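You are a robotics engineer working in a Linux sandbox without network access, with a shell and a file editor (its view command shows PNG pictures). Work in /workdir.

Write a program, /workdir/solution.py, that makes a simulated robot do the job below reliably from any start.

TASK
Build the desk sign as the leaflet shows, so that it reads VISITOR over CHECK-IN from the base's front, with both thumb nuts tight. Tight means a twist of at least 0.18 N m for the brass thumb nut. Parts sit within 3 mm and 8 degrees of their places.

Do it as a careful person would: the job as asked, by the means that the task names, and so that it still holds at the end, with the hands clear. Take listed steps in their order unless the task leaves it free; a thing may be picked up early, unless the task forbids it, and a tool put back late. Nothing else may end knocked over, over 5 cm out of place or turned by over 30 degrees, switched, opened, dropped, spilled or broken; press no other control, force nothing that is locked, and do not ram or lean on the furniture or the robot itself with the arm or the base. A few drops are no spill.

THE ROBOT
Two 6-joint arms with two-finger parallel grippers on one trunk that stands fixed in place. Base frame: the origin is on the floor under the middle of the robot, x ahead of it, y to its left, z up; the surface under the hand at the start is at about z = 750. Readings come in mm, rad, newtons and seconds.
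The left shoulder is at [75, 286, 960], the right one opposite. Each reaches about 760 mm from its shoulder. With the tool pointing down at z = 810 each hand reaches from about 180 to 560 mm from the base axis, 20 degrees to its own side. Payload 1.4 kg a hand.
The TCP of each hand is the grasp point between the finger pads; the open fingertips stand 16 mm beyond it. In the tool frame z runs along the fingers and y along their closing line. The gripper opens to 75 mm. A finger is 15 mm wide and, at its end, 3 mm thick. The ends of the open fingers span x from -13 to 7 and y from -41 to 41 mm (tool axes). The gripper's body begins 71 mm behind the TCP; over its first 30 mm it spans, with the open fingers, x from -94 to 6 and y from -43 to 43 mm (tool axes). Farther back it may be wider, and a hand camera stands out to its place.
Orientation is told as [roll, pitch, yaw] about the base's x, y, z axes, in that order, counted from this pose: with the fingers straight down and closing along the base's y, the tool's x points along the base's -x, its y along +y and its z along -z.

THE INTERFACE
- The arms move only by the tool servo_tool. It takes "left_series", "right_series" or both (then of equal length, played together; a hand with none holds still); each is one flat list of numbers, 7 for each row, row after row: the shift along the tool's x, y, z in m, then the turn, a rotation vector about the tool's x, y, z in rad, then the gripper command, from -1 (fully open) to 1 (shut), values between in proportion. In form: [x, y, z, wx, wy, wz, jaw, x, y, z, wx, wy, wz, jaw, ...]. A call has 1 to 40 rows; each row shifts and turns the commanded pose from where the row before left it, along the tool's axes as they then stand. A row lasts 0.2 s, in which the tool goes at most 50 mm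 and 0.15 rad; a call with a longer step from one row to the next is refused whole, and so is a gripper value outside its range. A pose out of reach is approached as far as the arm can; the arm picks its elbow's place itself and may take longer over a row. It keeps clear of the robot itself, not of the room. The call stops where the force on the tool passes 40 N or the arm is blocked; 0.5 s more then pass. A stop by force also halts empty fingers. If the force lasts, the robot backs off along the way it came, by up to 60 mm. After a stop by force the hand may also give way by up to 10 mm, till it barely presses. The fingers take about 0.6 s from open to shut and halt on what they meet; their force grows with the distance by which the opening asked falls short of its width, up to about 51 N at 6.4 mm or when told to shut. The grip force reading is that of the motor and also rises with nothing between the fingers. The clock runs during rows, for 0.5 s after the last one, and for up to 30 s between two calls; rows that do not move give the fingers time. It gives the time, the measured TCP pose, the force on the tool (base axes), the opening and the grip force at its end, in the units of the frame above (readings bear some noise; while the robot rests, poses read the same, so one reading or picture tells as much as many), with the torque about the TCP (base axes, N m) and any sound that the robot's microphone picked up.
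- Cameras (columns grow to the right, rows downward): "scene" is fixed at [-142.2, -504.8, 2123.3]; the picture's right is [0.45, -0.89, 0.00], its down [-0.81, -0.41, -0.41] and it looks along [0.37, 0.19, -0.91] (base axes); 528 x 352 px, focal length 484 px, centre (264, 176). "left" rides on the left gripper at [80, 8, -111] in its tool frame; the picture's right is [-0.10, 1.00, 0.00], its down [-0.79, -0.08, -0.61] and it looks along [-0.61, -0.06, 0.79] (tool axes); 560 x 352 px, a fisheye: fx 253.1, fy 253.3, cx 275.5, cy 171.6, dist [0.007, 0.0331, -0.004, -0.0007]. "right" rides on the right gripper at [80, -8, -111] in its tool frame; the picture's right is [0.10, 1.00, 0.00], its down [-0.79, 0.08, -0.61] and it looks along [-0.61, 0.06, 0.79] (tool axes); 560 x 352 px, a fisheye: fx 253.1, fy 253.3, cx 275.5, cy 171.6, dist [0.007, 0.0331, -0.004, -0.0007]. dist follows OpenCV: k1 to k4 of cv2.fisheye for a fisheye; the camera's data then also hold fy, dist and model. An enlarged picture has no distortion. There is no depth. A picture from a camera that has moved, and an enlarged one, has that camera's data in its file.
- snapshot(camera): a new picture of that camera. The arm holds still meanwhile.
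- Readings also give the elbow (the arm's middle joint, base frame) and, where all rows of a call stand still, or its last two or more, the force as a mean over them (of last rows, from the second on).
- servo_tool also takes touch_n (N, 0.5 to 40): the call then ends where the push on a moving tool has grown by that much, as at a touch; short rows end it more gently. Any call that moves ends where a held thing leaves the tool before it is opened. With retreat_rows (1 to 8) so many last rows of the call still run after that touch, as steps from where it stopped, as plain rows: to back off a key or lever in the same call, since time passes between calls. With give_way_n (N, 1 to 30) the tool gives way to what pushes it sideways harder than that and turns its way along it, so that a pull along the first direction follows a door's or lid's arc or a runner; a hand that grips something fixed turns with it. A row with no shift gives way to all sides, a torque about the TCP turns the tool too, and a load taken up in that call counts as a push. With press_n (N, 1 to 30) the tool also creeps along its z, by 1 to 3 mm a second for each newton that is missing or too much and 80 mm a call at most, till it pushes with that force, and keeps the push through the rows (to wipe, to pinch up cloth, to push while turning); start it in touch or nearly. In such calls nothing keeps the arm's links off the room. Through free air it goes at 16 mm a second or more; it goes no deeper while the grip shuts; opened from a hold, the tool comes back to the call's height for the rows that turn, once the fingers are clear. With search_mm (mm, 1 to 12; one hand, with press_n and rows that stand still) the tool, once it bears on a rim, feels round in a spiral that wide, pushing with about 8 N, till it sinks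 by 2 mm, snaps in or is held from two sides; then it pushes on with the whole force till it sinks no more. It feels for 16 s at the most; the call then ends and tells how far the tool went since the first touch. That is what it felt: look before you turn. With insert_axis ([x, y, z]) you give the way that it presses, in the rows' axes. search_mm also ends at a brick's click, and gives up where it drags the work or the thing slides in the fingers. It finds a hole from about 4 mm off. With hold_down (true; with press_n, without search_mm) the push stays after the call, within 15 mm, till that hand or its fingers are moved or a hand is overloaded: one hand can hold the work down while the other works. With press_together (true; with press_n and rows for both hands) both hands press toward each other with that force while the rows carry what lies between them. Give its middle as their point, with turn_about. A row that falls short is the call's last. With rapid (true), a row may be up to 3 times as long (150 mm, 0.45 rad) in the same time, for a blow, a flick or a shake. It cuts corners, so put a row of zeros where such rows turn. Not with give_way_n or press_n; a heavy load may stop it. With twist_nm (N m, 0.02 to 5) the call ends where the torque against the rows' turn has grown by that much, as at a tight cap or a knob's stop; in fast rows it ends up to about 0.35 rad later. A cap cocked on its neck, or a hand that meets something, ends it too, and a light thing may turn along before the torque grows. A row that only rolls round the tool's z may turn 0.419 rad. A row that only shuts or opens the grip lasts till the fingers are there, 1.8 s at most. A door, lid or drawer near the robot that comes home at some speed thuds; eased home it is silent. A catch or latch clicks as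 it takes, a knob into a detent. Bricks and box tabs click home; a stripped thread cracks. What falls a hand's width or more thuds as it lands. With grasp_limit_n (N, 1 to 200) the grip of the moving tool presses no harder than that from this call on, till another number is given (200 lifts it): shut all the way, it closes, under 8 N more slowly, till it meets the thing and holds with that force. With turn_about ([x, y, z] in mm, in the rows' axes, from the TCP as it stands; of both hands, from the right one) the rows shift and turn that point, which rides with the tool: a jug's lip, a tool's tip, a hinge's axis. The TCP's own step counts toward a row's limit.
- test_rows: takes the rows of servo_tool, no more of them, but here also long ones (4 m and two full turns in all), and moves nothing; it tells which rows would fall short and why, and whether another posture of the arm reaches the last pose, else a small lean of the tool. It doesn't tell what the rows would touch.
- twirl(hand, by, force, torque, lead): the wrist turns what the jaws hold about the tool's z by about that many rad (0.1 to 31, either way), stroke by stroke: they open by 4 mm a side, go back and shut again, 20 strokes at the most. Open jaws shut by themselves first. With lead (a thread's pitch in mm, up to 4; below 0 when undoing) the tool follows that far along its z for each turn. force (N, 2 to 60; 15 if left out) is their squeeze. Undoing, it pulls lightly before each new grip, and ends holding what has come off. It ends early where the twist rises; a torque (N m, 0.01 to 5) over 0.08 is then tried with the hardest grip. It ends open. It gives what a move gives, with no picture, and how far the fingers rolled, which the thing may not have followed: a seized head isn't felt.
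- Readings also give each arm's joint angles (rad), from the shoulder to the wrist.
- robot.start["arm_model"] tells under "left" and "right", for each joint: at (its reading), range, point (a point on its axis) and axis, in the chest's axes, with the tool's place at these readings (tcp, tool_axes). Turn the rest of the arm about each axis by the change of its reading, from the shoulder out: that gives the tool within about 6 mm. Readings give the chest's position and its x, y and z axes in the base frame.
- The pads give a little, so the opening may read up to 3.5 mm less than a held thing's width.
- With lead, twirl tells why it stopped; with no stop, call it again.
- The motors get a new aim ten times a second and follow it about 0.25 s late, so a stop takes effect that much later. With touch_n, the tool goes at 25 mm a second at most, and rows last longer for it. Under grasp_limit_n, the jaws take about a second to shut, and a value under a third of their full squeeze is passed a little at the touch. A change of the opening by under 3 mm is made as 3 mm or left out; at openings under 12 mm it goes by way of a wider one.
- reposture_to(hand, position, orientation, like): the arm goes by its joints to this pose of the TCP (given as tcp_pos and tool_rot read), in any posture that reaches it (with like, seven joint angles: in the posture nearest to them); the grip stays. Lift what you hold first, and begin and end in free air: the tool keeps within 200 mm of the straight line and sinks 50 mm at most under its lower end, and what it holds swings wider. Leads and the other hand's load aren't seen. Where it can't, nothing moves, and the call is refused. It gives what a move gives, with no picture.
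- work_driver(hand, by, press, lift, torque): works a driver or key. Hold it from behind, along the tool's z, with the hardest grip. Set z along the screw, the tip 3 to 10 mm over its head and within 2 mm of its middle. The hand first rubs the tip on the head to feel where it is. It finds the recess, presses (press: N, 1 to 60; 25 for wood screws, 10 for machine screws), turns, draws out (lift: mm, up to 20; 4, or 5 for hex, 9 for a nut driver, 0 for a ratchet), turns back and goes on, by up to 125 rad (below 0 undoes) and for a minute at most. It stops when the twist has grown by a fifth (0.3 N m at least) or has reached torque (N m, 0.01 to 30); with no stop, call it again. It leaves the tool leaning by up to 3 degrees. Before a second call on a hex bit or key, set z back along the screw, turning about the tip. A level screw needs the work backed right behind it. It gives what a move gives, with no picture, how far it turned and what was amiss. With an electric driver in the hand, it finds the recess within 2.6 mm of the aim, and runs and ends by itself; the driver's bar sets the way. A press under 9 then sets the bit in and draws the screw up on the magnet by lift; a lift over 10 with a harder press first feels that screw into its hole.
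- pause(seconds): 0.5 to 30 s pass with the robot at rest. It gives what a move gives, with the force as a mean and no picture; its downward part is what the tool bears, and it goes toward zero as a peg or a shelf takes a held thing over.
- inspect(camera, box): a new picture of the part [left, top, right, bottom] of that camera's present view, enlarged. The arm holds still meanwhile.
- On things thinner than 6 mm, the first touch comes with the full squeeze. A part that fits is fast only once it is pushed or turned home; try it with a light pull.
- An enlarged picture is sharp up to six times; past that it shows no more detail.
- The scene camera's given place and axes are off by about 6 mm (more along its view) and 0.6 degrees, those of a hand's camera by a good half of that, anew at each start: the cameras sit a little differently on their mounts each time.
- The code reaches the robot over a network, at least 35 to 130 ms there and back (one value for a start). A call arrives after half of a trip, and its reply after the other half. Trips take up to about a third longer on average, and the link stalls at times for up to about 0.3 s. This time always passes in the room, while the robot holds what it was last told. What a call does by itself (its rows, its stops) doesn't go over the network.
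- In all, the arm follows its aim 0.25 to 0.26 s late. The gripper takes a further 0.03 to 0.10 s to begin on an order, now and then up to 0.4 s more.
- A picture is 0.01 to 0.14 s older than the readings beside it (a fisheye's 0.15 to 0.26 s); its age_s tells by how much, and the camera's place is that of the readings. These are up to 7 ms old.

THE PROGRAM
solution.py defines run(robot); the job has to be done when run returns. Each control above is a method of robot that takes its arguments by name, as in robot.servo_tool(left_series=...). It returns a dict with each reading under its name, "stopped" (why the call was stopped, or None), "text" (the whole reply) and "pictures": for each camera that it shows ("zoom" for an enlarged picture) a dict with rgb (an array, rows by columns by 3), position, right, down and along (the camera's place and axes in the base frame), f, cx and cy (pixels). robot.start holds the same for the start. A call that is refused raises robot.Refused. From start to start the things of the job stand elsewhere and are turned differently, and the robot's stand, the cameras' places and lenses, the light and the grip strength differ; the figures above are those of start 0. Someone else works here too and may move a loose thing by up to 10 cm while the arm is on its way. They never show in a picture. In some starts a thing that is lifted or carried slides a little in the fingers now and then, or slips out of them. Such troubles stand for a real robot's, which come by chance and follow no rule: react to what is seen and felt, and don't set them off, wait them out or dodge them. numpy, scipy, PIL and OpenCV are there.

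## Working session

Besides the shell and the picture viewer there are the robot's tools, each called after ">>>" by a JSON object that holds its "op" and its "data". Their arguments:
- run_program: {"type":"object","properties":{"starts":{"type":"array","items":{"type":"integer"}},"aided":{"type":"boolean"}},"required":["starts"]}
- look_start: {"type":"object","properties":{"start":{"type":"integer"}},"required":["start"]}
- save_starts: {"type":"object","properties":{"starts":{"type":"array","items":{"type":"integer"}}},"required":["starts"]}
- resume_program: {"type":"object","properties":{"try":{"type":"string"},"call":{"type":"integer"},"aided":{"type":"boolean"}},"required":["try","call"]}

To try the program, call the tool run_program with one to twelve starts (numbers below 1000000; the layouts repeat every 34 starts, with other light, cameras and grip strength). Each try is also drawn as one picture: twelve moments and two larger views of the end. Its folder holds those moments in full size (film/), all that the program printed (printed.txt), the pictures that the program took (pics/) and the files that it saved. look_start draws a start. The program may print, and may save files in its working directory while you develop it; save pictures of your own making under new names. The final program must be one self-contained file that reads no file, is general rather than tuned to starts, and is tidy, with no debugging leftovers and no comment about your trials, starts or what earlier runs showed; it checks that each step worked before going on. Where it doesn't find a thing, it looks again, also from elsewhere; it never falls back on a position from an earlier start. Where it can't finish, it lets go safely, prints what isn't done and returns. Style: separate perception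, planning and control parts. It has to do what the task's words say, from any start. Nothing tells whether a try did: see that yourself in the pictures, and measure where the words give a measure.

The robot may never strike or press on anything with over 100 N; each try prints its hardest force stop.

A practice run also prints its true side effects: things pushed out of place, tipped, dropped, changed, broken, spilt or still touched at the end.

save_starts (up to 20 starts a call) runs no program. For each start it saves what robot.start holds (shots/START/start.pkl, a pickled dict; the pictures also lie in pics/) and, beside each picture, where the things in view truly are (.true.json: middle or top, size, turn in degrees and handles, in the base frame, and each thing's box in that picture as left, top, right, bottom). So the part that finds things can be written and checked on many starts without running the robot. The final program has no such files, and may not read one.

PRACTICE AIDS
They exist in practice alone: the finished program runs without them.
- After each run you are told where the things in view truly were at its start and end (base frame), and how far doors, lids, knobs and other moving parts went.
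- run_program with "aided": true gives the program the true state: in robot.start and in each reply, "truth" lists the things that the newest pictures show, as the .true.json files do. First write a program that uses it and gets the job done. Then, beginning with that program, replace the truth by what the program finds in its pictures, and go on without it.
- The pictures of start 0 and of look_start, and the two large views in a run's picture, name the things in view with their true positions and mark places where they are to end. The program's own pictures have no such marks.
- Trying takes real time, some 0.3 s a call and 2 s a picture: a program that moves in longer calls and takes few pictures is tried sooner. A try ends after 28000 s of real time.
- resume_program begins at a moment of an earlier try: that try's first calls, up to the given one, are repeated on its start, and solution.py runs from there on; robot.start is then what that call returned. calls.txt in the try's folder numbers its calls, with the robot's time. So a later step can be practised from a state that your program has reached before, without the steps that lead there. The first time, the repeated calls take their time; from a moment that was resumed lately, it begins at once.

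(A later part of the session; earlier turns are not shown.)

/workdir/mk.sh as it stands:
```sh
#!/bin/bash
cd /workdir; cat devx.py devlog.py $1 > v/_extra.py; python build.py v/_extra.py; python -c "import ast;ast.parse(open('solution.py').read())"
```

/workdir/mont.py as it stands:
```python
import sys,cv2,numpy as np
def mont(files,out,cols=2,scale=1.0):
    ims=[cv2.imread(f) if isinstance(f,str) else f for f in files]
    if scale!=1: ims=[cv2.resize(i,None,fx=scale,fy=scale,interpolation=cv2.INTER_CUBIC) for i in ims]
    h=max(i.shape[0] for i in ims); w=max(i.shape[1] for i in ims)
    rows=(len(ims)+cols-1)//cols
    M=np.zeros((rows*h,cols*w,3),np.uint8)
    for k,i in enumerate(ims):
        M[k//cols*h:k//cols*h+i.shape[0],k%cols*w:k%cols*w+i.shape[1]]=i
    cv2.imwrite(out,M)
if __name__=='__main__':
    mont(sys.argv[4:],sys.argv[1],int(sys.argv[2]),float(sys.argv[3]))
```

```bash
cd /workdir && ./mk.sh e8.py && cat src/80_hand.py src/85_skills.py
```

```text
# ======================================================================================
# Control: one hand
# ======================================================================================

HALF_BAND = np.array([0.004, 0.015, 0.015, 0.010, 0.012, 0.011])
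STIFFNESS = np.array([80.0, 80.0, 80.0, 10.0, 10.0, 10.0]) * 1000
ROW_SHIFT, ROW_TURN, MAX_ROWS, FAST = 45.0, 0.14, 40, 60.0


class Hand:
    """Moves one arm. Its joints stop short of their command by a friction band, so each
    command is sent that far beyond its goal; the bands are learned on the way."""

    def __init__(self, robot, side):
        self.robot, self.side = robot, side
        self.reading = robot.start
        read = self.read_pose()
        self.arm = Arm(side, inverse(read) @ camera_pose(robot.start["pictures"][side]))
        self.command = self.joints
        self.band, self.anchored, self.strain = HALF_BAND.copy(), np.zeros(6), 0.0
        self.jaw, self.white = -1.0, np.zeros(3, np.float32)
        self.lens = Picture(robot.start["pictures"][side], self.arm, self.command, self.gap, self.white)
        self.held, self.grip, self.width = None, None, 0.0

    def read_pose(self):
        axes = Rotation.from_euler("xyz", self.reading[self.side + "_tool_rot"]).as_matrix()
        return frame(axes @ FINGERS_DOWN, self.reading[self.side + "_tcp_pos"])

    @property
    def joints(self):
        return self.arm.backward(self.read_pose())

    @property
    def preload(self):
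        return preload_of(self.command, self.joints)

    @property
    def tool(self):
        return self.arm.true_tool(self.joints, self.preload)

    @property
    def gap(self):
        return self.reading[self.side + "_finger_gap"]

    @property
    def twist(self):
        """The torque against a clockwise turn about the vertical, with the joints' friction."""
        return self.reading[self.side + "_moment"][2]

    @property
    def grasp(self):
        return Grasp(inverse(self.grip), self.width, 0.0)

    @property
    def holds(self):
        return self.held is not None and self.width - 4 < self.gap < self.width + 2.5

    def look(self):
        data = self.robot.snapshot(camera=self.side)["pictures"][self.side]
        return Picture(data, self.arm, self.command, self.gap, self.white)

    def zoom(self, points, least=60.0):
        """An enlarged picture that holds these points."""
        pixels = self.lens.seen_from(self.joints).project(points)
        size = np.array(self.lens.rgb.shape[1::-1])
        half = np.clip(np.ptp(pixels, axis=0).max() / 2 + 8, least / 2, size[1] / 2)
        middle = np.clip((pixels.min(0) + pixels.max(0)) / 2, half, size - half)
        box = np.r_[middle - half, middle + half].round().tolist()
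        data = self.robot.inspect(camera=self.side, box=box)["pictures"]["zoom"]
        return Picture(data, self.arm, self.command, self.gap, self.white)

    def send(self, commands, rest=1, **options):
        """Play one row for each joint command, and some rows that stand still."""
        poses = [self.arm.forward(joints) for joints in [self.command, *commands]]
        steps = [inverse(a) @ b for a, b in zip(poses, poses[1:])] + [np.eye(4)] * rest
        rows = np.array([[*(step[:3, 3] / 1000), *rotation_vector(step), self.jaw] for step in steps])
        for first in range(0, len(rows), MAX_ROWS):
            series = {self.side + "_series": rows[first:first + MAX_ROWS].ravel().tolist()}
            try:
                self.reading = self.robot.servo_tool(**series, **options)
                stopped = self.reading["stopped"] or ("short" in self.reading["text"] and "it fell short")
            except self.robot.Refused as refusal:
                stopped = refusal
            if stopped:
                self.command, self.anchored, self.strain = self.joints, np.zeros(6), 0.0
                raise Trouble(f"the {self.side} arm stopped: {stopped}")
        self.command = commands[-1] if len(commands) else self.command

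    def _rows_to(self, start, end, pace):
        """Commands from one to another in steps that a row can make."""
        for count in itertools.count(1):
            commands = np.linspace(start, end, count + 1)
            poses = [self.arm.forward(joints) for joints in commands]
            steps = np.array([difference(a, b) for a, b in zip(poses, poses[1:])])
            turn, move = np.linalg.norm(steps.reshape(-1, 2, 3), axis=2).max(0)
            if turn < ROW_TURN and move < ROW_SHIFT and (np.abs(end - start) * LEVERS).max() < pace * count:
                return list(commands[1:])

    def follow(self, postures, pace=FAST, dwell=1, strains=None, least=0.2):
        """Go through these postures, in a straight line of the joints from each to the next.

        With strains, the commands lie that much farther still, to push on something. In free
        air the joints come to rest a band short of the command; that tells where the command
        is, and how wide the bands are."""
        commands, here, free = [self.command], self.joints, strains is None
        lead, run = self.command - here - self.strain, np.zeros(6)
        for posture, strain in zip(postures, [0.0] * len(postures) if free else strains):
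            step = posture - here
            moving = np.abs(step) * LEVERS > np.where(step * lead >= self.band * np.abs(step) / 2, 0, least)
            posture = np.where(moving, posture, here)
            turned = np.where(moving, np.sign(step) * self.band, lead)
            if np.abs(turned - lead).max() > 0.004:
                commands += self._rows_to(commands[-1], here + turned + self.strain, FAST)
            commands += self._rows_to(commands[-1], posture + turned + strain, pace)
            commands += commands[-1:] * dwell
            run = np.where(moving & (run * step < 0), 0, run) + posture - here
            here, lead, self.strain = posture, turned, strain
        before = self.joints
        self.send(commands[1:], (4 if pace > FAST / 2 else 2) - dwell)
        if free:
            way = np.sign(lead)
            slid = (np.abs(run) > 0.015) | ((self.joints - before) * way * LEVERS > 0.4)
            short = (self.command - self.joints) * way - self.band
            self.band = self.band + 0.15 * np.clip(short, -0.01, 0.01) * (self.anchored == -way)
            self.anchored = np.where(slid, way, 0)
            stuck = np.clip(self.command - self.joints, -self.band, self.band)
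            self.command = self.joints + np.where(slid, way * self.band, stuck)

    def posture_for(self, tool):
        """The joints for a true pose, with the backlash of the way there."""
        joints = self.arm.joints_for(tool, self.preload, 0.0)
        if joints is None:
            raise Trouble("a pose is out of reach")
        moving = np.abs(joints - self.joints) > 0.001
        preload = np.where(moving, np.sign(joints - self.joints), self.preload)
        better = self.arm.joints_for(tool, preload, 0.0)
        return joints if better is None else better

    def line(self, *goals, pace=15.0):
        """Go through true poses in straight lines."""
        postures = []
        for start, goal in zip([self.tool, *goals], goals):
            twist = difference(start, goal)
            count = int(max(np.linalg.norm(twist[3:]) / 14, np.linalg.norm(twist[:3]) / 0.1)) + 1
            postures += [self.posture_for(nudged(start, twist * (k + 1) / count)) for k in range(count)]
        self.follow(postures, pace, dwell=0)

    def push(self, stages, point, pace=4.0):
        """Go through true poses while a point of the tool pushes with a force; stages are
        pairs of a pose and a force."""
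        postures = [self.posture_for(tool) for tool, _ in stages]
        strains = [self.arm.point_rates(joints, point) @ force / STIFFNESS
                   for joints, (_, force) in zip(postures, stages)]
        self.follow(postures, pace, dwell=0, strains=strains, least=0.7)

    def trim(self, goal, within=1.0, tries=3):
        """Bring the tool to a true pose near by; gives the error left."""
        for attempt in range(tries + 1):
            twist = difference(self.tool, goal)
            error = max(np.linalg.norm(twist[3:]), 60 * np.linalg.norm(twist[:3]))
            if error < within or attempt == tries:
                return error
            posture = self.posture_for(goal)
            miss = np.abs(posture - self.joints) * LEVERS
            self.follow([np.where(miss > min(0.5 * within, 0.5 * miss.max()), posture, self.joints)], dwell=0)

    def relax(self):
        """Take the push out of the joints."""
        self.send(self._rows_to(self.command, self.joints, FAST), rest=0)
        self.anchored, self.strain = np.zeros(6), 0.0

    def anchor(self):
        """Move every joint a little, upward, to learn where its command is."""
        self.follow([self.joints - 0.03 * np.r_[np.sign(self.joints[0]), 1, 1, np.sign(self.joints[3:])]])

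    def aim_gap(self, gap):
        """The fingers go to this gap during the next move."""
        self.jaw = float(np.clip(1 - 2 * gap / MAX_GAP, -1, 1))

    def open(self, gap):
        self.aim_gap(gap)
        self.send([], rest=2)

    def shut(self, squeeze=200):
        self.aim_gap(0)
        self.send([], rest=2, grasp_limit_n=squeeze)

    def take(self, thing, grasp):
        """Shut on a thing; the pads centre it and turn it square to themselves."""
        self.shut()
        self.held, self.width = thing, grasp.width
        off = inverse(self.tool) @ thing.pose @ grasp.entry
        self.grip = twist_frame(np.r_[rotation_vector(off), off[:3, 3]] * (0, 1, 0, 1, 0, 1)) @ inverse(grasp.tool)
        if not self.holds:
            raise Trouble(f"{thing.name} is not between the fingers")
        thing.pinched = np.abs(grasp.tool[:3, 1]).argmax()

    def measure(self, others, *points):
        """Take a picture of the held thing, and of these points, and correct the grip by it;
        other things may hide a part of it."""
        thing = self.held
        if not self.holds:
            raise Trouble(f"{thing.name} is no longer between the fingers")
        thing.pose = self.tool @ self.grip
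        picture = self.look() if isinstance(thing, Rail) else self.zoom(np.concatenate([thing.corners, *points]), 130)
        self.grip = find_in_hand(thing, self.grip, picture, others)
        return picture

    def release(self):
        """Open gently and draw the fingers back."""
        self.relax()
        self.open(max(self.gap, self.width) + 18)
        if self.held is not None:
            self.held.pinched = None
        self.held = None
        self.withdraw()

    def lift(self):
        self.line(raised(self.tool, leeway(self.arm, self.tool, raised, (*LIFTS, 10))))

    def withdraw(self):
        """Go back along the fingers, or else upward, as far as the arm can."""
        tool = self.tool
        for move, distances in ((backed, APPROACHES), (raised, LIFTS), (backed, (20, 10))):
            if distance := leeway(self.arm, tool, move, distances):
                return self.line(move(tool, distance), pace=20)


# ======================================================================================
# Control: fitting the parts
# ======================================================================================

NO_FORCE = np.zeros(3)


class Seating:
    """Puts the held tile into a slot. Its leading corner goes in where there is room, is
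    pushed into the slot's corner, and stays there while the tile is raised upright."""

    HIGH, OVER = (4.0, 7.0, 50.0), (3.2, 4.0)

    def __init__(self, hand, slot, scene):
        self.hand, self.slot, self.scene, self.host = hand, slot, scene, slot.host

    def tool(self, place, lean=1.0):
        return self.slot.leaning(place, lean) @ inverse(self.hand.grip)

    def felt(self):
        return self.slot.place_of(self.hand.tool @ self.hand.grip)

    def push(self, *stages, pace=4.0):
        """Stages are the leading corner's place, the lean, and the force toward the corner."""
        self.hand.push([(self.tool(place, lean), -self.slot.direction(force)) for place, lean, force in stages],
                       transform(self.hand.grip, self.slot.lead), pace)

    def measure(self):
        around = transform(self.host.pose, self.slot.rim + box_corners((-24, -60, 0), (24, 16, 0)))
        picture = self.hand.measure([self.scene.base], around)
        self.slot.host = self.scene.as_seen(self.host, picture)
        return picture

    def touch_down(self):
        """Set the tile on the rim. A picture tells least along its line of sight, so the tile
        is taken to be where, on that line, it touches."""
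        self.hand.line(self.tool((*self.OVER, 12)), pace=10)
        self.hand.line(self.tool((*self.OVER, 3)), pace=4)
        self.hand.trim(self.tool((*self.OVER, 3)), 1.8, 1)
        self.push(((*self.OVER, -4.5), 1.0, NO_FORCE), pace=3)
        eye, pose = self.measure().eye, self.hand.held.pose
        poses = [shift(*step * unit(transform(pose, self.slot.lead) - eye)) @ pose
                 for step in np.arange(-5, 5, 0.1)]
        places = np.array([self.slot.place_of(pose) for pose in poses])
        depths = ((SLOT_SIZE - places[:, :2]) * np.tan([TILT_ACROSS, TILT_ALONG])).min(1)
        touching = places[:, 2] < -depths * np.all(places[:, :2] > 0, axis=1)
        if touching.any() and not touching[0]:
            self.hand.grip = inverse(self.hand.tool) @ poses[touching.argmax()]

    def slide_in(self):
        """Whether the tile goes down to the slot's floor."""
        corner = (0.4, 0.2, min(self.felt()[2], -1.8) - 0.3)
        self.push((corner, 1.0, (3, 3, 4)))
        if np.any(self.felt()[:2] > (1.6, 1.4)):
            self.push((corner, 1.0, (4.5, 4.5, 3)))
        if np.any(self.felt()[:2] < (-3, -4.5)):
            return False
        self.push(((0.7, 0.3, -4.5), 0.8, (2.3, 2.3, 4)), ((0.5, 0.3, -6), 0.55, (1.7, 1.7, 5.5)),
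                  ((0.3, 0.2, -7), 0.3, (1.5, 1.5, 7)), pace=5)
        if self.felt()[2] > -4.5:
            return False
        self.push(((0.5, 0.5, -7), 0.0, (0, 0, 5)), pace=6)
        return self.felt()[2] < -5.5

    def run(self):
        for _ in range(4):
            self.measure()
            obstacles = Obstacles(self.scene.things(self.hand.held))
            if not np.isfinite(self.slot.cost(self.hand.arm, self.hand.grasp, obstacles, 0.0)):
                break
            self.touch_down()
            if self.slide_in():
                return
            self.hand.relax()
            self.hand.line(raised(self.hand.tool, 18), pace=6)
            self.hand.line(self.tool(self.HIGH))
        raise Trouble("the tile doesn't go into its slot")


class Mounting:
    """Puts the held rail over the posts: at each step of theirs first the hole near the hand,
    then the far one, which is swung to and fro until it drops."""

    def __init__(self, hand, scene):
        self.hand, self.scene, self.base = hand, scene, scene.base

    def tool(self, near, far, offset=(0, 0), swing=0.0):
        """The tool's pose with the holes at these heights."""
        axes = rot_z(swing / (2 * POST_Y)) @ rot_x((far - near) / (2 * POST_Y))
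        hole = frame(axes, (offset[0], offset[1] - POST_Y, near))
        return self.base.pose @ hole @ shift(0, POST_Y, 0) @ inverse(self.hand.grip)

    def beside(self, height):
        return self.tool(POST_TIP + height, POST_TIP + height + 2, (-30, 0))

    def felt(self):
        """The heights of the near hole and of the far one."""
        holes = np.c_[Base.posts, (0, 0)]
        return transform(inverse(self.base.pose) @ self.hand.tool @ self.hand.grip, holes)[:, 2]

    def push(self, tools, force=NO_FORCE):
        self.hand.push([(tool, force) for tool in tools], transform(self.hand.grip, (0, -60, 0)), 3)

    def pass_step(self, level):
        """Whether both holes go over the step of the posts that ends at this height."""
        self.hand.line(self.tool(level + 5, level + 12), pace=8)
        self.hand.trim(self.tool(level + 5, level + 12))
        self.push([self.tool(level - 5, level + 7)])
        for radius in (1.5, 3.0):
            if self.felt()[0] > level - 2.5:
                self.push([self.tool(level - 5, level + 7, offset) for offset in [*circle(radius, 0, 8), (0, 0)]])
        if self.felt()[0] > level - 2.5:
            return False
        self.push([self.tool(level - 6, level - 9)])
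        for width in (9, 18):
            self.push([self.tool(level - 6, level - 9, swing=swing) for swing in (width, -width, 0)])
            if self.felt()[1] < level - 4:
                return True
        return False

    def run(self):
        seat = self.hand.held.seat
        for _ in range(3):
            self.hand.line(self.beside(10))
            self.base = self.scene.as_seen(self.scene.base, self.hand.measure([]))
            if all(self.pass_step(top) for _, top in POST_STEPS[::-1] if top > seat):
                self.hand.line(self.tool(seat + 1, seat + 1), pace=6)
                self.push([self.tool(seat - 1, seat - 1)], -2 * UP)
                if np.all(self.felt() < seat + (2.5, 5)):
                    return
            self.hand.relax()
            self.hand.line(self.tool(POST_TIP + 12, POST_TIP + 14), pace=6)
        raise Trouble("the rail doesn't go over the posts")


class AtPost:
    """Work at the tip of one post."""

    def __init__(self, hand, post, scene):
        self.hand, self.post, self.scene = hand, post, scene
        self.tip = transform(scene.base.pose, (*post, POST_TIP))

    @property
    def shank(self):
        return self.tip + box_corners((-9, -9, -85), (9, 9, 0))

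    def find_tip(self, picture):
        self.tip = transform(self.scene.as_seen(self.scene.base, picture).pose, (*self.post, POST_TIP))


class Threading(AtPost):
    """Puts the held thumb nut on a post and gives it its first turn."""

    @property
    def yaws(self):
        if not np.isfinite(nut_cost(self.hand.arm, self.hand.grasp, self.tip)):
            raise Trouble("the nut has turned in the fingers")
        return starting_yaws(self.hand.arm, self.tip, self.hand.grasp.tool)

    def tool(self, height, yaw):
        """The tool's pose with the nut's collar that high over the post's tip."""
        return frame(rot_z(yaw), self.tip + (height - NUT_COLLAR[1]) * UP) @ inverse(self.hand.grip)

    def felt(self):
        """The nut's collar from the post's tip."""
        return transform(self.hand.tool @ self.hand.grip, NUT_COLLAR[1] * UP) - self.tip

    def push(self, height, yaws, force, pace):
        self.hand.push([(self.tool(height, yaw), -force * UP) for yaw in yaws], self.hand.grip[:3, 3], pace)

    def run(self):
        hand = self.hand
        for _ in range(4):
            hand.line(self.tool(NUT_HOVER, self.yaws[0]))
            self.find_tip(hand.measure([], self.shank))
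            yaws = self.yaws
            hand.line(self.tool(3, yaws[0]), pace=4)
            hand.trim(self.tool(3, yaws[0]), 0.7, 4)
            self.push(-6, yaws[:1], 0, 3)
            self.push(-9, yaws[:1], 2, 3)
            self.push(self.felt()[2] - 0.5, yaws, 3, FAST)
            if self.felt()[2] < -3 and np.linalg.norm(self.felt()[:2]) < 5:
                return
            hand.relax()
            hand.line(self.tool(3, yaws[-1]), pace=4)
            hand.follow([hand.posture_for(self.tool(3, yaw)) for yaw in yaws[::-1]], dwell=0)
        raise Trouble("the nut doesn't go on its post")


class Screwing(AtPost):
    """Screws a started thumb nut down, stroke by stroke, and tightens it."""

    OPEN, LIGHT_SQUEEZE, WHOLE_WAY = 50.0, 14.0, 9 * 2 * np.pi
    SEATING_TWIST, TIGHT_TWIST, TIGHTENING_LEAD = 0.08, 0.28, 2.6 * DEG

    def __init__(self, hand, post, scene, nut):
        super().__init__(hand, post, scene)
        self.nut, self.hold = nut, turning_tool(hand.arm, self.tip)
        self.yaws = stroke_yaws(hand.arm, self.tip, self.hold, TURNING_HEIGHTS)
        self.friction = []

    def tool(self, yaw):
        return frame(rot_z(yaw), self.tip + (NUT_SEAT - POST_TIP) * UP) @ self.hold

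    def above(self):
        """A pose over the nut from which the fingers can come down around it."""
        for yaw in self.yaws:
            if distance := leeway(self.hand.arm, self.tool(yaw), backed, APPROACHES[1:]):
                return backed(self.tool(yaw), distance)
        raise Trouble("the nut is out of reach")

    @property
    def yaw(self):
        middle = self.yaws.mean()
        return middle + heading(rot_z(-middle) @ -self.hand.tool[:3, 0])

    def regrip(self, yaw, squeeze):
        """Let the nut go, turn to a yaw and grip it there."""
        hand = self.hand
        hand.relax()
        hand.open(self.OPEN)
        yaws = np.linspace(self.yaw, yaw, int(abs(yaw - self.yaw) / (8 * DEG)) + 2)
        hand.follow([hand.posture_for(self.tool(yaw)) for yaw in yaws], dwell=0)
        hand.shut(squeeze)
        if abs(hand.gap - 2 * NUT_HEAD[0]) > 4:
            raise Trouble("the nut is not on its post", self.nut)

    def turn(self, yaws):
        self.hand.push([(self.tool(yaw), -UP) for yaw in yaws], np.zeros(3), FAST)

    def run_down(self):
        """One stroke with a grip that slips at a light twist; whether the nut met the rail."""
        self.regrip(self.yaws[0], self.LIGHT_SQUEEZE)
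        for part in np.array_split(self.yaws[1:], 3):
            self.turn(part)
            if len(self.friction) >= 3 and self.hand.twist > np.median(self.friction) + self.SEATING_TWIST:
                return True
            self.friction.append(self.hand.twist)
        return False

    def tighten(self):
        """Whether the nut stands against the full twist. The wrist's command leads it by a
        fixed angle, which bounds the twist."""
        self.regrip(self.yaws[len(self.yaws) // 3], 200)
        start, stands = self.yaw, 0
        while stands < 2 and start - self.yaw < 50 * DEG:
            before = self.yaw
            self.turn([before - self.TIGHTENING_LEAD])
            firm = self.hand.twist > np.median(self.friction) + self.TIGHT_TWIST
            stands += firm or before - self.yaw < 0.2 * DEG
        return stands == 2 and firm

    def run(self):
        self.find_tip(self.hand.zoom(self.shank))
        self.hand.line(self.tool(self.yaw), pace=8)
        strokes = int(self.WHOLE_WAY / np.ptp(self.yaws))
        for stroke in range(2 * strokes):
            if (self.run_down() or stroke >= strokes) and self.tighten():
                return
        raise Trouble("the nut doesn't get tight")
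```

>>> {"op": "run_program", "data": {"starts": [29,31,32,3]}}

```text
start 29: the program ran to its end; ended at 702 s after 349 calls; force stops 0; side effects: sg b3 is still touched; picture: runs/025_start29/film.png
truly, at the start (base frame, mm): slotted rail middle [466.0, -200.0, 771.0], turned -90.0 degrees; top rail middle [404.0, -200.0, 769.0], turned -90.0 degrees; letter c tile middle [355.0, 225.0, 774.0], turned -43.0 degrees; letter h tile middle [349.0, -500.0, 779.0], turned -90.0 degrees; letter e tile middle [562.0, 44.0, 774.0], turned -24.0 degrees; letter c tile middle [162.0, -508.0, 774.0], turned 117.0 degrees; letter k tile middle [468.0, -480.0, 774.0], turned -61.0 degrees; dash tile middle [199.0, 229.0, 774.0], turned -168.0 degrees; letter i tile middle [349.0, 100.0, 779.0], turned -90.0 degrees; letter n tile middle [222.0, -182.0, 774.0], turned 70.0 degrees; letter v tile middle [224.0, 69.0, 774.0], turned -75.0 degrees; letter i tile middle [424.0, -552.0, 779.0], turned -90.0 degrees; letter s tile middle [424.0, 152.0, 779.0], turned -90.0 degrees; letter i tile middle [186.0, -322.0, 774.0], turned 85.0 degrees; letter t tile middle [195.0, -18.0, 774.0], turned -38.0 degrees; letter o tile middle [408.0, -397.0, 774.0], turned 4.0 degrees
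truly, at the end (base frame, mm): slotted rail middle [466.0, -200.0, 771.0], turned -90.0 degrees; top rail middle [404.0, -200.0, 769.0], turned -90.0 degrees; letter c tile middle [310.0, -183.0, 789.0], turned -91.0 degrees; letter h tile middle [310.0, -115.0, 789.0], turned -91.0 degrees; letter e tile middle [310.0, -149.0, 789.0], turned -91.0 degrees; letter c tile middle [310.0, -81.0, 789.0], turned -91.0 degrees; letter k tile middle [310.0, -217.0, 789.0], turned -89.0 degrees; dash tile middle [310.0, -251.0, 789.0], turned -90.0 degrees; letter i tile middle [349.0, 100.0, 779.0], turned -90.0 degrees; letter n tile middle [222.0, -182.0, 774.0], turned 70.0 degrees; letter v tile middle [224.0, 69.0, 774.0], turned -75.0 degrees; letter i tile middle [424.0, -552.0, 779.0], turned -90.0 degrees; letter s tile middle [424.0, 152.0, 779.0], turned -90.0 degrees; letter i tile middle [175.0, -505.0, 808.0], turned 92.0 degrees; letter t tile middle [195.0, -18.0, 774.0], turned -38.0 degrees; letter o tile middle [408.0, -397.0, 774.0], turned 4.0 degrees
The right hand stays where it is: a tile is not seen in the hand.
The right hand stays where it is: a tile is not seen in the hand.
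trouble: a tile is not seen in the hand
t 702 recoveries 7 due 17 tile I in slot 7 of the lower row

start 31: the program ran to its end; ended at 1261 s after 643 calls; force stops 0; side effects: sg a0 is still touched; picture: runs/025_start31/film.png
truly, at the start (base frame, mm): slotted rail middle [478.0, -75.0, 771.0], turned 95.0 degrees; top rail middle [404.0, -100.0, 769.0], turned -90.0 degrees; letter c tile middle [357.0, 304.0, 774.0], turned -178.0 degrees; letter h tile middle [349.0, -400.0, 779.0], turned -90.0 degrees; letter e tile middle [580.0, 151.0, 774.0], turned 48.0 degrees; letter c tile middle [191.0, -243.0, 774.0], turned -177.0 degrees; letter k tile middle [486.0, -502.0, 774.0], turned 168.0 degrees; dash tile middle [185.0, 324.0, 756.0], turned -44.0 degrees; letter i tile middle [350.0, 200.0, 779.0], turned -90.0 degrees; letter n tile middle [303.0, -515.0, 774.0], turned 156.0 degrees; letter v tile middle [221.0, 137.0, 774.0], turned -114.0 degrees; letter i tile middle [424.0, -452.0, 779.0], turned -90.0 degrees; letter s tile middle [425.0, 252.0, 779.0], turned -90.0 degrees; letter i tile middle [187.0, -57.0, 774.0], turned 135.0 degrees; letter t tile middle [309.0, 319.0, 774.0], turned -16.0 degrees; letter o tile middle [464.0, -274.0, 774.0], turned 19.0 degrees
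truly, at the end (base frame, mm): slotted rail middle [478.0, -75.0, 771.0], turned 95.0 degrees; top rail middle [404.0, -100.0, 769.0], turned -90.0 degrees; letter c tile middle [236.0, 64.0, 851.0], turned -4.0 degrees; letter h tile middle [309.0, -14.0, 789.0], turned -90.0 degrees; letter e tile middle [310.0, -49.0, 789.0], turned -91.0 degrees; letter c tile middle [310.0, 20.0, 789.0], turned -91.0 degrees; letter k tile middle [310.0, -117.0, 789.0], turned -90.0 degrees; dash tile middle [310.0, -151.0, 789.0], turned -90.0 degrees; letter i tile middle [310.0, -185.0, 789.0], turned -90.0 degrees; letter n tile middle [310.0, -219.0, 789.0], turned -90.0 degrees; letter v tile middle [221.0, 137.0, 774.0], turned -114.0 degrees; letter i tile middle [424.0, -452.0, 779.0], turned -90.0 degrees; letter s tile middle [425.0, 252.0, 779.0], turned -90.0 degrees; letter i tile middle [217.0, -128.0, 774.0], turned 179.0 degrees; letter t tile middle [309.0, 319.0, 774.0], turned -16.0 degrees; letter o tile middle [464.0, -274.0, 774.0], turned 19.0 degrees
t 1261 recoveries 8 due 16 tile C in slot 4 of the lower row

start 32: the program ran to its end; ended at 683 s after 351 calls; force stops 5, the hardest at 40 N; side effects: none; picture: runs/025_start32/film.png
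truly, at the start (base frame, mm): slotted rail middle [566.0, -300.0, 771.0], turned -90.0 degrees; top rail middle [504.0, -300.0, 769.0], turned -90.0 degrees; letter c tile middle [291.0, 10.0, 774.0], turned -152.0 degrees; letter h tile middle [449.0, -600.0, 779.0], turned -90.0 degrees; letter e tile middle [635.0, -52.0, 774.0], turned 35.0 degrees; letter c tile middle [272.0, -377.0, 774.0], turned 142.0 degrees; letter k tile middle [577.0, -544.0, 774.0], turned 23.0 degrees; dash tile middle [313.0, -314.0, 774.0], turned 39.0 degrees; letter i tile middle [449.0, 0.0, 779.0], turned -90.0 degrees; letter n tile middle [323.0, -593.0, 774.0], turned -108.0 degrees; letter v tile middle [339.0, -98.0, 774.0], turned 117.0 degrees; letter i tile middle [524.0, -652.0, 779.0], turned -90.0 degrees; letter s tile middle [525.0, 52.0, 779.0], turned -90.0 degrees; letter i tile middle [248.0, -661.0, 774.0], turned 35.0 degrees; letter t tile middle [407.0, 110.0, 774.0], turned 89.0 degrees; letter o tile middle [690.0, -668.0, 774.0], turned -82.0 degrees
truly, at the end (base frame, mm): slotted rail middle [566.0, -300.0, 771.0], turned -90.0 degrees; top rail middle [504.0, -300.0, 769.0], turned -90.0 degrees; letter c tile middle [409.0, -282.0, 789.0], turned -91.0 degrees; letter h tile middle [409.0, -214.0, 789.0], turned -90.0 degrees; letter e tile middle [409.0, -249.0, 789.0], turned -91.0 degrees; letter c tile middle [409.0, -180.0, 789.0], turned -91.0 degrees; letter k tile middle [577.0, -544.0, 774.0], turned 23.0 degrees; dash tile middle [313.0, -314.0, 774.0], turned 39.0 degrees; letter i tile middle [449.0, 0.0, 779.0], turned -90.0 degrees; letter n tile middle [323.0, -593.0, 774.0], turned -108.0 degrees; letter v tile middle [339.0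, -98.0, 774.0], turned 117.0 degrees; letter i tile middle [525.0, -652.0, 779.0], turned -90.0 degrees; letter s tile middle [525.0, 52.0, 779.0], turned -90.0 degrees; letter i tile middle [248.0, -661.0, 774.0], turned 35.0 degrees; letter t tile middle [407.0, 110.0, 774.0], turned 89.0 degrees; letter o tile middle [690.0, -668.0, 774.0], turned -82.0 degrees
t 682 recoveries 8 due 19 tile K in slot 5 of the lower row

start 3: the program ran to its end; ended at 1395 s after 757 calls; force stops 0; side effects: none; picture: runs/025_start3/film.png
truly, at the start (base frame, mm): slotted rail middle [567.0, -183.0, 771.0], turned -92.0 degrees; top rail middle [505.0, -181.0, 769.0], turned -92.0 degrees; letter c tile middle [415.0, 267.0, 774.0], turned 15.0 degrees; letter h tile middle [444.0, -484.0, 779.0], turned -93.0 degrees; letter e tile middle [574.0, 14.0, 774.0], turned 18.0 degrees; letter c tile middle [255.0, -279.0, 774.0], turned 32.0 degrees; letter k tile middle [665.0, -505.0, 774.0], turned -71.0 degrees; dash tile middle [375.0, 152.0, 779.0], turned -90.0 degrees; letter i tile middle [450.0, 100.0, 779.0], turned -90.0 degrees; letter n tile middle [309.0, -289.0, 774.0], turned -24.0 degrees; letter v tile middle [309.0, -102.0, 774.0], turned -150.0 degrees; letter i tile middle [516.0, -540.0, 779.0], turned -93.0 degrees; letter s tile middle [525.0, 152.0, 779.0], turned -90.0 degrees; letter i tile middle [437.0, -634.0, 774.0], turned -39.0 degrees; letter t tile middle [254.0, -143.0, 774.0], turned 178.0 degrees; letter o tile middle [546.0, -378.0, 774.0], turned -164.0 degrees
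truly, at the end (base frame, mm): slotted rail middle [567.0, -183.0, 771.0], turned -92.0 degrees; top rail middle [505.0, -181.0, 769.0], turned -92.0 degrees; letter c tile middle [409.0, -182.0, 789.0], turned -90.0 degrees; letter h tile middle [409.0, -114.0, 789.0], turned -90.0 degrees; letter e tile middle [409.0, -148.0, 789.0], turned -90.0 degrees; letter c tile middle [409.0, -80.0, 789.0], turned -90.0 degrees; letter k tile middle [409.0, -216.0, 789.0], turned -91.0 degrees; dash tile middle [476.0, -230.0, 765.0], turned -40.0 degrees; letter i tile middle [408.0, -285.0, 789.0], turned -90.0 degrees; letter n tile middle [409.0, -318.0, 789.0], turned -90.0 degrees; letter v tile middle [309.0, -102.0, 774.0], turned -150.0 degrees; letter i tile middle [516.0, -540.0, 779.0], turned -93.0 degrees; letter s tile middle [525.0, 152.0, 779.0], turned -90.0 degrees; letter i tile middle [437.0, -634.0, 774.0], turned -39.0 degrees; letter t tile middle [254.0, -143.0, 774.0], turned 178.0 degrees; letter o tile middle [546.0, -378.0, 774.0], turned -164.0 degrees
t 1394 recoveries 8 due 15 checking the lower row
```

```bash
cd /workdir; cat lg.sh; for s in 29 31; do echo == $s; grep -n -E "STEP|TROUBLE|REPLY|search|Error|Trace" runs/025_start$s/log.txt | cut -c1-220; done
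```

```text
#!/bin/bash
# lg.sh RUN START [pattern]
f=$(ls -d /workdir/runs/$1_start$2)/log.txt
grep -E "${3:-TROUBLE|STEP|REPLY|search|study|Error|survey}" $f | cut -c1-${4:-170}
== 29
28:   72.6 #46 STEP put_tile CHECK-IN 0
65:  210.7 #103 STEP put_tile CHECK-IN 1
86:  287.4 #139 STEP put_tile CHECK-IN 2
108:  371.0 #179 STEP put_tile CHECK-IN 3
130:  453.8 #217 STEP put_tile CHECK-IN 4
154:  529.7 #255 STEP put_tile CHECK-IN 5
178:  615.3 #294 STEP put_tile CHECK-IN 6
183:  635.3 #303 TROUBLE a tile is not seen in the hand None < find_in_hand _fih measure set_down handle advance fetch
184:  635.3 #303 STEP recover
185:  642.6 #308 TROUBLE a tile is not seen in the hand None < find_in_hand _fih measure set_down free_hand recover
186:  642.6 #308 STEP recover
187:  649.7 #313 TROUBLE a tile is not seen in the hand None < find_in_hand _fih measure set_down free_hand recover
188:  649.7 #313 STEP recover
189:  656.8 #318 TROUBLE a tile is not seen in the hand None < find_in_hand _fih measure set_down free_hand recover
190:  656.8 #318 STEP recover
191:  664.1 #323 TROUBLE a tile is not seen in the hand None < find_in_hand _fih measure set_down free_hand recover
192:  664.1 #323 STEP recover
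193:  671.2 #328 TROUBLE a tile is not seen in the hand None < find_in_hand _fih measure set_down free_hand recover
194:  671.2 #328 STEP recover
195:  678.3 #333 TROUBLE a tile is not seen in the hand None < find_in_hand _fih measure set_down free_hand recover
196:  678.3 #333 STEP recover
197:  685.4 #338 TROUBLE a tile is not seen in the hand None < find_in_hand _fih measure set_down free_hand recover
198:  692.6 #343 TROUBLE a tile is not seen in the hand None < find_in_hand _fih measure set_down free_hand leave run
199:  699.5 #348 TROUBLE a tile is not seen in the hand None < find_in_hand _fih measure set_down free_hand leave run
== 31
28:   73.6 #46 STEP put_tile CHECK-IN 0
67:  225.4 #106 STEP put_tile CHECK-IN 1
89:  303.8 #141 STEP put_tile CHECK-IN 2
114:  418.2 #187 STEP put_tile CHECK-IN 3
137:  499.9 #227 STEP put_tile CHECK-IN 4
154:  541.6 #249 STEP put_tile CHECK-IN 5
159:  580.3 #266   REPLY t: 580.3 | left_tcp_pos: [209.3, -100.0, 816.4] | left_tool_rot: [0.0, -1.105, -1.579] | left_wrist_force: [-0.6, 3.3, 3.7] | left_moment: [0.01, -0.02, -0.01] | left_finger_gap: 47.9 | left_gras
160:  580.3 #266 TROUBLE the left arm stopped: stopped in row 7 (left hand): the arm was blocked (arm near the robot's body); the commanded pose is now the measured one None < send follow line withdraw release set_down h
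161:  580.3 #266 STEP recover
162:  583.9 #269   REPLY t: 583.9 | left_tcp_pos: [216.0, -94.2, 820.2] | left_tool_rot: [0.026, -1.108, -1.588] | left_wrist_force: [-0.8, 4.5, 4.2] | left_moment: [0.04, -0.02, -0.03] | left_finger_gap: 65.9 | left_gra
163:  583.9 #269 TROUBLE the left arm stopped: stopped in row 4 (left hand): the arm was blocked (hand on the robot's body); the commanded pose is now the measured one None < send follow line withdraw release free_hand r
164:  583.9 #269 STEP recover
165:  590.6 #273  search Tile [ 220. -128.  774.]
167:  618.3 #284 STEP put_tile CHECK-IN 5
184:  663.9 #308 STEP put_tile CHECK-IN 6
208:  735.2 #346 TROUBLE tile I doesn't sit in its slot TileI@[ 316 -186  789] < check_tiles put_tile work run <module> _run_code _run_module_as_main
209:  735.2 #346 STEP recover
210:  741.2 #350  search Tile [ 315.8  -185.97  789.  ]
212:  765.5 #361 STEP put_tile CHECK-IN 6
245:  896.7 #419 STEP put_tile CHECK-IN 7
261:  938.8 #441 STEP check_row CHECK-IN
311:  949.8 #461 TROUBLE tile E doesn't sit in its slot TileE@[316 -50 789] < check_tiles check_row work run <module> _run_code _run_module_as_main
312:  949.8 #461 STEP recover
313:  956.8 #465  search Tile [315.71 -49.97 789.  ]
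316: 1046.6 #519 STEP put_tile CHECK-IN 2
318: 1068.3 #527 TROUBLE a tile can't be made out Tile@[320 -49 776] < study tile_with put_tile work run <module>
319: 1068.3 #527 STEP recover
320: 1074.9 #531  search Tile [319.93 -49.3  775.5 ]
322: 1091.8 #539 STEP put_tile CHECK-IN 2
364: 1183.7 #593 STEP check_row CHECK-IN
401: 1196.5 #610 TROUBLE tile C doesn't sit in its slot TileC@[316 -84 789] < check_tiles check_row work run <module> _run_code _run_module_as_main
402: 1196.5 #610 STEP recover
403: 1202.8 #614  search Tile [315.74 -83.97 789.  ]
405: 1219.3 #622 STEP put_tile CHECK-IN 3
413: 1255.7 #640 TROUBLE there is no place for a tile None < stage_for set_down handle advance fetch put_tile
414: 1255.7 #640 STEP recover
415: 1261.0 #643 TROUBLE there is no place for a tile None < stage_for set_down free_hand recover work
```

```bash
cd /workdir && for s in 32 3; do echo == $s; grep -n -E "STEP|TROUBLE|REPLY|search|Error|Trace" runs/025_start$s/log.txt | cut -c1-260; done
```

```text
== 32
28:   74.6 #46 STEP put_tile CHECK-IN 0
85:  271.2 #130 TROUBLE the tile doesn't go into its slot None < run put_tile work run <module> _run_code _run_module_as_main
86:  271.2 #130 STEP recover
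90:  288.9 #141 STEP put_tile CHECK-IN 0
126:  376.8 #189 TROUBLE the tile doesn't go into its slot None < run put_tile work run <module> _run_code _run_module_as_main
127:  376.8 #189 STEP recover
131:  395.4 #200 STEP put_tile CHECK-IN 0
148:  435.7 #222 STEP put_tile CHECK-IN 1
170:  510.7 #259 STEP put_tile CHECK-IN 2
193:  588.4 #297 STEP put_tile CHECK-IN 3
218:  645.8 #328 STEP put_tile CHECK-IN 4
221:  661.8 #336 TROUBLE a tile is not where it was Tile@[ 575 -539  772] < confirm _conf pick handle advance tile_with put_tile
223:  661.8 #336 STEP recover
224:  666.9 #339   REPLY t: 666.9 | left_tcp_pos: [203.6, 527.1, 984.6] | left_tool_rot: [-0.016, -0.014, 0.972] | left_wrist_force: [-0.7, -0.5, -0.2] | left_mean force: [-0.06, -0.07, -0.42] | left_moment: [-0.01, -0.01, -0.01] | left_finger_gap: 75.0 | left
225:  666.9 #339 TROUBLE the right arm stopped: stopped in row 12 (right hand): the force on the tool passed its limit at 40 N (the readings are from after the stop); the commanded pose is now the measured one None < send follow line withdraw release free_hand
226:  666.9 #339 STEP recover
227:  670.6 #342   REPLY t: 670.6 | left_tcp_pos: [203.6, 527.1, 984.6] | left_tool_rot: [-0.016, -0.014, 0.972] | left_wrist_force: [-0.1, 0.4, 0.1] | left_mean force: [-0.72, 0.14, 0.21] | left_moment: [0.02, 0.01, -0.02] | left_finger_gap: 75.0 | left_grasp
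228:  670.6 #342 TROUBLE the right arm stopped: stopped in row 6 (right hand): the force on the tool passed its limit at 40 N (the readings are from after the stop); the commanded pose is now the measured one None < send follow line withdraw release free_hand 
229:  670.6 #342 STEP recover
230:  675.0 #345   REPLY t: 675.0 | left_tcp_pos: [203.6, 527.1, 984.6] | left_tool_rot: [-0.016, -0.014, 0.972] | left_wrist_force: [-0.1, 1.2, -0.3] | left_mean force: [-0.02, 0.3, 0.2] | left_moment: [0.03, 0.0, 0.0] | left_finger_gap: 75.0 | left_grasp_for
231:  675.0 #345 TROUBLE the right arm stopped: stopped in row 8 (right hand): the force on the tool passed its limit at 40 N (the readings are from after the stop); the commanded pose is now the measured one None < send follow line withdraw release free_hand 
232:  675.0 #345 STEP recover
233:  678.8 #348   REPLY t: 678.8 | left_tcp_pos: [203.6, 527.1, 984.6] | left_tool_rot: [-0.016, -0.014, 0.972] | left_wrist_force: [0.0, 1.3, 0.5] | left_mean force: [-0.22, -0.38, 0.33] | left_moment: [-0.02, -0.01, -0.03] | left_finger_gap: 75.0 | left_gra
234:  678.8 #348 TROUBLE the right arm stopped: stopped in row 5 (right hand): the force on the tool passed its limit at 40 N (the readings are from after the stop); the commanded pose is now the measured one None < send follow line withdraw release free_hand 
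235:  678.8 #348 STEP recover
236:  682.5 #351   REPLY t: 682.5 | left_tcp_pos: [203.6, 527.1, 984.6] | left_tool_rot: [-0.016, -0.014, 0.972] | left_wrist_force: [0.0, 0.3, 0.5] | left_mean force: [-0.02, 0.26, 0.22] | left_moment: [0.0, 0.0, 0.01] | left_finger_gap: 75.0 | left_grasp_for
237:  682.5 #351 TROUBLE the right arm stopped: stopped in row 5 (right hand): the force on the tool passed its limit at 40 N (the readings are from after the stop); the commanded pose is now the measured one None < send follow line withdraw release free_hand 
== 3
28:   73.0 #46 STEP put_tile CHECK-IN 0
67:  210.3 #103 STEP put_tile CHECK-IN 1
92:  293.5 #141 STEP put_tile CHECK-IN 2
116:  381.4 #180 STEP put_tile CHECK-IN 3
138:  467.2 #222 STEP put_tile CHECK-IN 4
159:  543.0 #255 STEP put_tile CHECK-IN 5
176:  587.0 #277 STEP put_tile CHECK-IN 6
193:  634.4 #300 STEP put_tile CHECK-IN 7
217:  704.3 #337 STEP check_row CHECK-IN
262:  715.8 #356 TROUBLE tile E doesn't sit in its slot TileE@[ 415 -152  789] < check_tiles check_row work run <module> _run_code _run_module_as_main
263:  715.8 #356 STEP recover
264:  722.3 #360  search Tile [ 414.86 -151.82  789.  ]
266:  735.9 #368 STEP put_tile CHECK-IN 2
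276:  762.7 #383 TROUBLE the sign is not seen where it should be None < as_seen measure touch_down run put_tile
277:  762.7 #383 STEP recover
280:  778.0 #393 STEP put_tile CHECK-IN 2
306:  831.9 #425 STEP check_row CHECK-IN
338:  842.5 #441 TROUBLE tile C doesn't sit in its slot TileC@[ 415 -186  789] < check_tiles check_row work run <module> _run_code _run_module_as_main
339:  842.5 #441 STEP recover
340:  849.1 #445  search Tile [ 414.81 -185.82  789.  ]
342:  860.1 #451 STEP put_tile CHECK-IN 3
361:  953.0 #501 TROUBLE the right arm finds no way None < _go travel reach pick handle advance fetch
362:  953.0 #501 STEP recover
363:  960.1 #505 STEP put_tile CHECK-IN 3
376:  997.5 #525   REPLY t: 997.5 | left_tcp_pos: [194.3, 515.2, 985.8] | left_tool_rot: [0.002, 0.005, 0.97] | left_wrist_force: [0.1, -0.6, -0.6] | left_mean force: [0.16, -0.03, 0.0] | left_moment: [0.0, 0.0, -0.03] | left_finger_gap: 30.2 | left_grasp_forc
377:  997.5 #525 TROUBLE the right arm stopped: stopped in row 5 (right hand): the arm was blocked; the commanded pose is now the measured one None < send follow trim touch_down run put_tile
378:  997.5 #525 STEP recover
382: 1014.7 #536 STEP put_tile CHECK-IN 3
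409: 1072.8 #570 STEP check_row CHECK-IN
435: 1083.9 #584 TROUBLE tile K doesn't sit in its slot TileK@[ 415 -220  789] < check_tiles check_row work run <module> _run_code _run_module_as_main
436: 1083.9 #584 STEP recover
437: 1090.1 #588  search Tile [ 414.75 -219.82  789.  ]
439: 1106.7 #596 STEP put_tile CHECK-IN 4
475: 1270.5 #674   REPLY t: 1270.5 | left_tcp_pos: [194.5, 515.3, 985.8] | left_tool_rot: [0.001, 0.007, 0.971] | left_wrist_force: [0.6, 0.1, 0.3] | left_mean force: [-0.02, -0.02, -0.09] | left_moment: [0.0, 0.0, -0.04] | left_finger_gap: 30.2 | left_grasp_f
476: 1270.5 #674 TROUBLE the right arm stopped: stopped in row 6 (right hand): the arm was blocked; the commanded pose is now the measured one None < send follow push push touch_down run
477: 1270.5 #674 STEP recover
480: 1288.6 #685 STEP put_tile CHECK-IN 4
525: 1382.5 #741 STEP check_row CHECK-IN
555: 1394.4 #757 TROUBLE tile - doesn't sit in its slot Tile-@[ 415 -254  789] < check_tiles check_row work run <module> _run_code _run_module_as_main
```

```bash
cd /workdir && sed -n 178,186p runs/025_start29/log.txt | cut -c1-200; ls runs/025_start29/d03*; ls runs/025_start29/d029*; cat dm.py; sed -n 184,262p runs/025_start31/log.txt | cut -c1-150 | grep -v -E "seat |trim"
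```

```text
  615.3 #294 STEP put_tile CHECK-IN 6
  615.3 #294  pick right TileI@[ 199 -323  774] [ 198.8 -323.5  774. ] z[-0. -0.  1.] yaw175 w30 z[ 0.34  0.   -0.94] tip[ 2.  0. -6.] c6.1 SKEW
  621.9 #296   confirm TileI@[ 199 -323  775] fit 0.84 [-0.   0.   1.5  0.4  0.3  0.9]
  627.8 #299   held gap 30.8
  632.3 #301   in hand fit 0.38 (tool axes) [ -0.4 -15.6   0.6  -4.9  -0.   -4.1]
  635.3 #303 TROUBLE a tile is not seen in the hand None < find_in_hand _fih measure set_down handle advance fetch
  635.3 #303 STEP recover
  642.6 #308 TROUBLE a tile is not seen in the hand None < find_in_hand _fih measure set_down free_hand recover
  642.6 #308 STEP recover
runs/025_start29/d0301_hand.jpg
runs/025_start29/d0303_hand.jpg
runs/025_start29/d0308_hand.jpg
runs/025_start29/d0313_hand.jpg
runs/025_start29/d0318_hand.jpg
runs/025_start29/d0323_hand.jpg
runs/025_start29/d0328_hand.jpg
runs/025_start29/d0333_hand.jpg
runs/025_start29/d0338_hand.jpg
runs/025_start29/d0343_hand.jpg
runs/025_start29/d0348_hand.jpg
import sys,glob,cv2,numpy as np
from mont import mont
d=sys.argv[1]; ims=[]
for pat in sys.argv[3:]:
    for f in sorted(glob.glob(f'runs/{d}/d{pat}*.jpg')):
        im=cv2.imread(f); w=1400//int(sys.argv[2]); ims.append(cv2.resize(im,(w,int(w*im.shape[0]/im.shape[1])),interpolation=cv2.INTER_AREA))
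h=max(i.shape[0] for i in ims); ims=[np.pad(i,((0,h-i.shape[0]),(0,0),(0,0))) for i in ims]
mont(ims,'v/a.png',int(sys.argv[2]))
  663.9 #308 STEP put_tile CHECK-IN 6
  663.9 #308  pick right TileI@[192 -58 774] [192.4 -57.9 774. ] z[-0. -0.  1.] yaw-136 w12 z[ 0.   -0.34 -0.94] tip[0. 3. 8.] c0.5
  669.9 #310   confirm TileI@[194 -59 775] fit 0.86 [-0.   0.  -1.7  1.3 -0.6  0.8]
  678.0 #314   held gap 11.7
  681.9 #316   in hand fit 0.79 (tool axes) [ 0.9  0.1 -0.5  2.3 -0.6  0.5]
  691.7 #322  set down TileI@[220 -68 774] [220. -68. 774.] z[0. 0. 1.] yaw-90
  691.7 #322  pick right TileI@[220 -68 774] [220. -68. 774.] z[0. 0. 1.] yaw-90 w12 z[ 0.    0.17 -0.98] tip[ 0. -8.  7.] c0.7
  694.4 #324   confirm TileI@[219 -67 774] fit 0.94 [-0.  -0.   1.5 -0.6  0.8  0.1]
  701.4 #328   held gap 11.7
  706.1 #330   in hand fit 0.87 (tool axes) [ 0.7  1.1 -0.1 -1.  -0.3  1.4]
  706.1 #330   as_seen fit 0.64 [ 0.1 -0.9  0.5 -0.7]
  711.8 #334   in hand fit 0.97 (tool axes) [ 0.3  0.2 -0.  -0.   0.1  0.1]
  711.8 #334   as_seen fit 0.72 [ 0.   0.1  0.9 -0.6]
  711.8 #334   touched [ 4.7  5.9 -1.7] side 1
  729.3 #342   read TileI@[ 316 -186  789] ('I', False)
  729.3 #342   as_seen fit 0.93 [ 0.2 -0.5  1.  -0.5]
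  729.3 #342   rise TileI@[ 316 -186  789] inf fit 0.28
  732.0 #344   read TileI@[ 316 -186  789] (None, False)
  735.2 #346   read TileI@[ 316 -186  789] (None, False)
  735.2 #346 TROUBLE tile I doesn't sit in its slot TileI@[ 316 -186  789] < check_tiles put_tile work run <module> _run_code _run_module_as_main
  735.2 #346 STEP recover
  741.2 #350  search Tile [ 315.8  -185.97  789.  ]
  765.5 #361  now ['Rail@[ 410 -101  764]', 'Rail@[484 -76 764]', 'TileT@[314 319 774]', 'TileV@[227 136 774]', 'TileR@[532 154 774]', 'TileI@[ 431 -4
  765.5 #361 STEP put_tile CHECK-IN 6
  765.5 #361  pick right Tile@[ 315 -186  791] [ 315.3 -185.6  791.2] z[-0.  0.  1.] yaw2 w12 z[ 0.    0.17 -0.98] tip[ 0. -7.  0.] c0.2
  780.5 #364   confirm Tile@[ 317 -186  791] fit 0.77 [-0.   0.  -3.   1.4 -0.2  0. ]
  787.9 #368   held gap 11.9
  793.1 #370   in hand fit 0.53 (tool axes) [-0.   2.1  0.   0.2  0.   0.9]
  803.8 #376  set down Tile@[ 220 -128  774] [ 220. -128.  774.] z[0. 0. 1.] yaw-90
  803.8 #376  pick left TileI@[356 199 779] [355.7 199.2 779.4] z[ 0. -0.  1.] yaw0 w12 z[ 0. -0. -1.] tip[0. 0. 0.] c0.0
  815.6 #379   confirm TileI@[356 200 779] fit 0.91 [-0.  -0.   0.5 -0.   1.2  0.1]
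  825.1 #384   held gap 11.9
  829.2 #386   in hand fit 0.87 (tool axes) [-0.   1.7  0.4 -0.7  0.5  0.8]
  839.8 #392  set down TileI@[220  52 774] [220.  52. 774.] z[0. 0. 1.] yaw0
  839.8 #392  pick right TileI@[220  52 774] [220.  52. 774.] z[0. 0. 1.] yaw0 w12 z[ 0.    0.34 -0.94] tip[ 0. -7. -1.] c0.2
  851.0 #395   confirm TileI@[222  52 775] fit 0.89 [ 0.   0.  -0.   1.8 -0.3  0.5]
  862.7 #401   held gap 11.9
  867.0 #403   in hand fit 0.82 (tool axes) [ 0.  -0.5 -0.  -1.7  0.1  0.6]
  867.0 #403   as_seen fit 0.78 [ 0.1 -0.3  0.6 -1.2]
  873.0 #407   in hand fit 0.94 (tool axes) [ 0.1  2.4 -0.   1.3 -0.2 -1.3]
  873.0 #407   as_seen fit 0.68 [ 0.1  0.2  1.6 -0.9]
  873.0 #407   touched [ 4.7  8.1 -1.7] side 1
  890.7 #415   read TileI@[ 316 -186  789] ('I', False)
  890.7 #415   as_seen fit 0.91 [ 0.2 -0.4  0.7 -0.6]
  890.7 #415   rise TileI@[ 316 -186  789] inf fit 0.29
  893.4 #417   read TileI@[ 316 -186  789] (None, False)
  896.7 #419   read TileI@[ 316 -186  789] ('I', False)
  896.7 #419   as_seen fit 0.87 [-0.  -0.   0.7  0.3]
  896.7 #419   rise TileI@[ 316 -186  789] -0.2 fit 0.65
  896.7 #419 STEP put_tile CHECK-IN 7
  896.7 #419  pick right TileN@[ 310 -516  774] [ 309.7 -516.   774. ] z[ 0. -0.  1.] yaw-114 w12 z[ 0. -0. -1.] tip[ 0. -7.  7.] c0.7
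  901.0 #421   confirm TileN@[ 310 -515  774] fit 0.92 [-0.  -0.   0.7  0.6  1.  -0.2]
  912.3 #427   held gap 11.9
  917.8 #429   in hand fit 0.87 (tool axes) [ 0.3  2.1 -0.3 -2.6 -0.6 -1.1]
  917.8 #429   as_seen fit 0.64 [ 0.3 -1.   1.5 -0.3]
  923.9 #433   in hand fit 0.86 (tool axes) [ 0.4  0.2 -0.1 -0.  -0.1  0.2]
  923.9 #433   as_seen fit 0.69 [ 0.2 -0.3  1.2  0.2]
  923.9 #433   touched [ 1.6  5.4 -2.1] side -1
  938.8 #441   read TileN@[ 316 -220  789] ('N', False)
  938.8 #441   as_seen fit 0.86 [ 0.2 -0.   0.7 -0.9]
  938.8 #441   rise TileN@[ 316 -220  789] 1.4 fit 0.88
  938.8 #441 STEP check_row CHECK-IN
  941.5 #443   read TileC@[316  18 789] ('C', False)ls: cannot access 'runs/025_start29/d029*': No such file or directory
```

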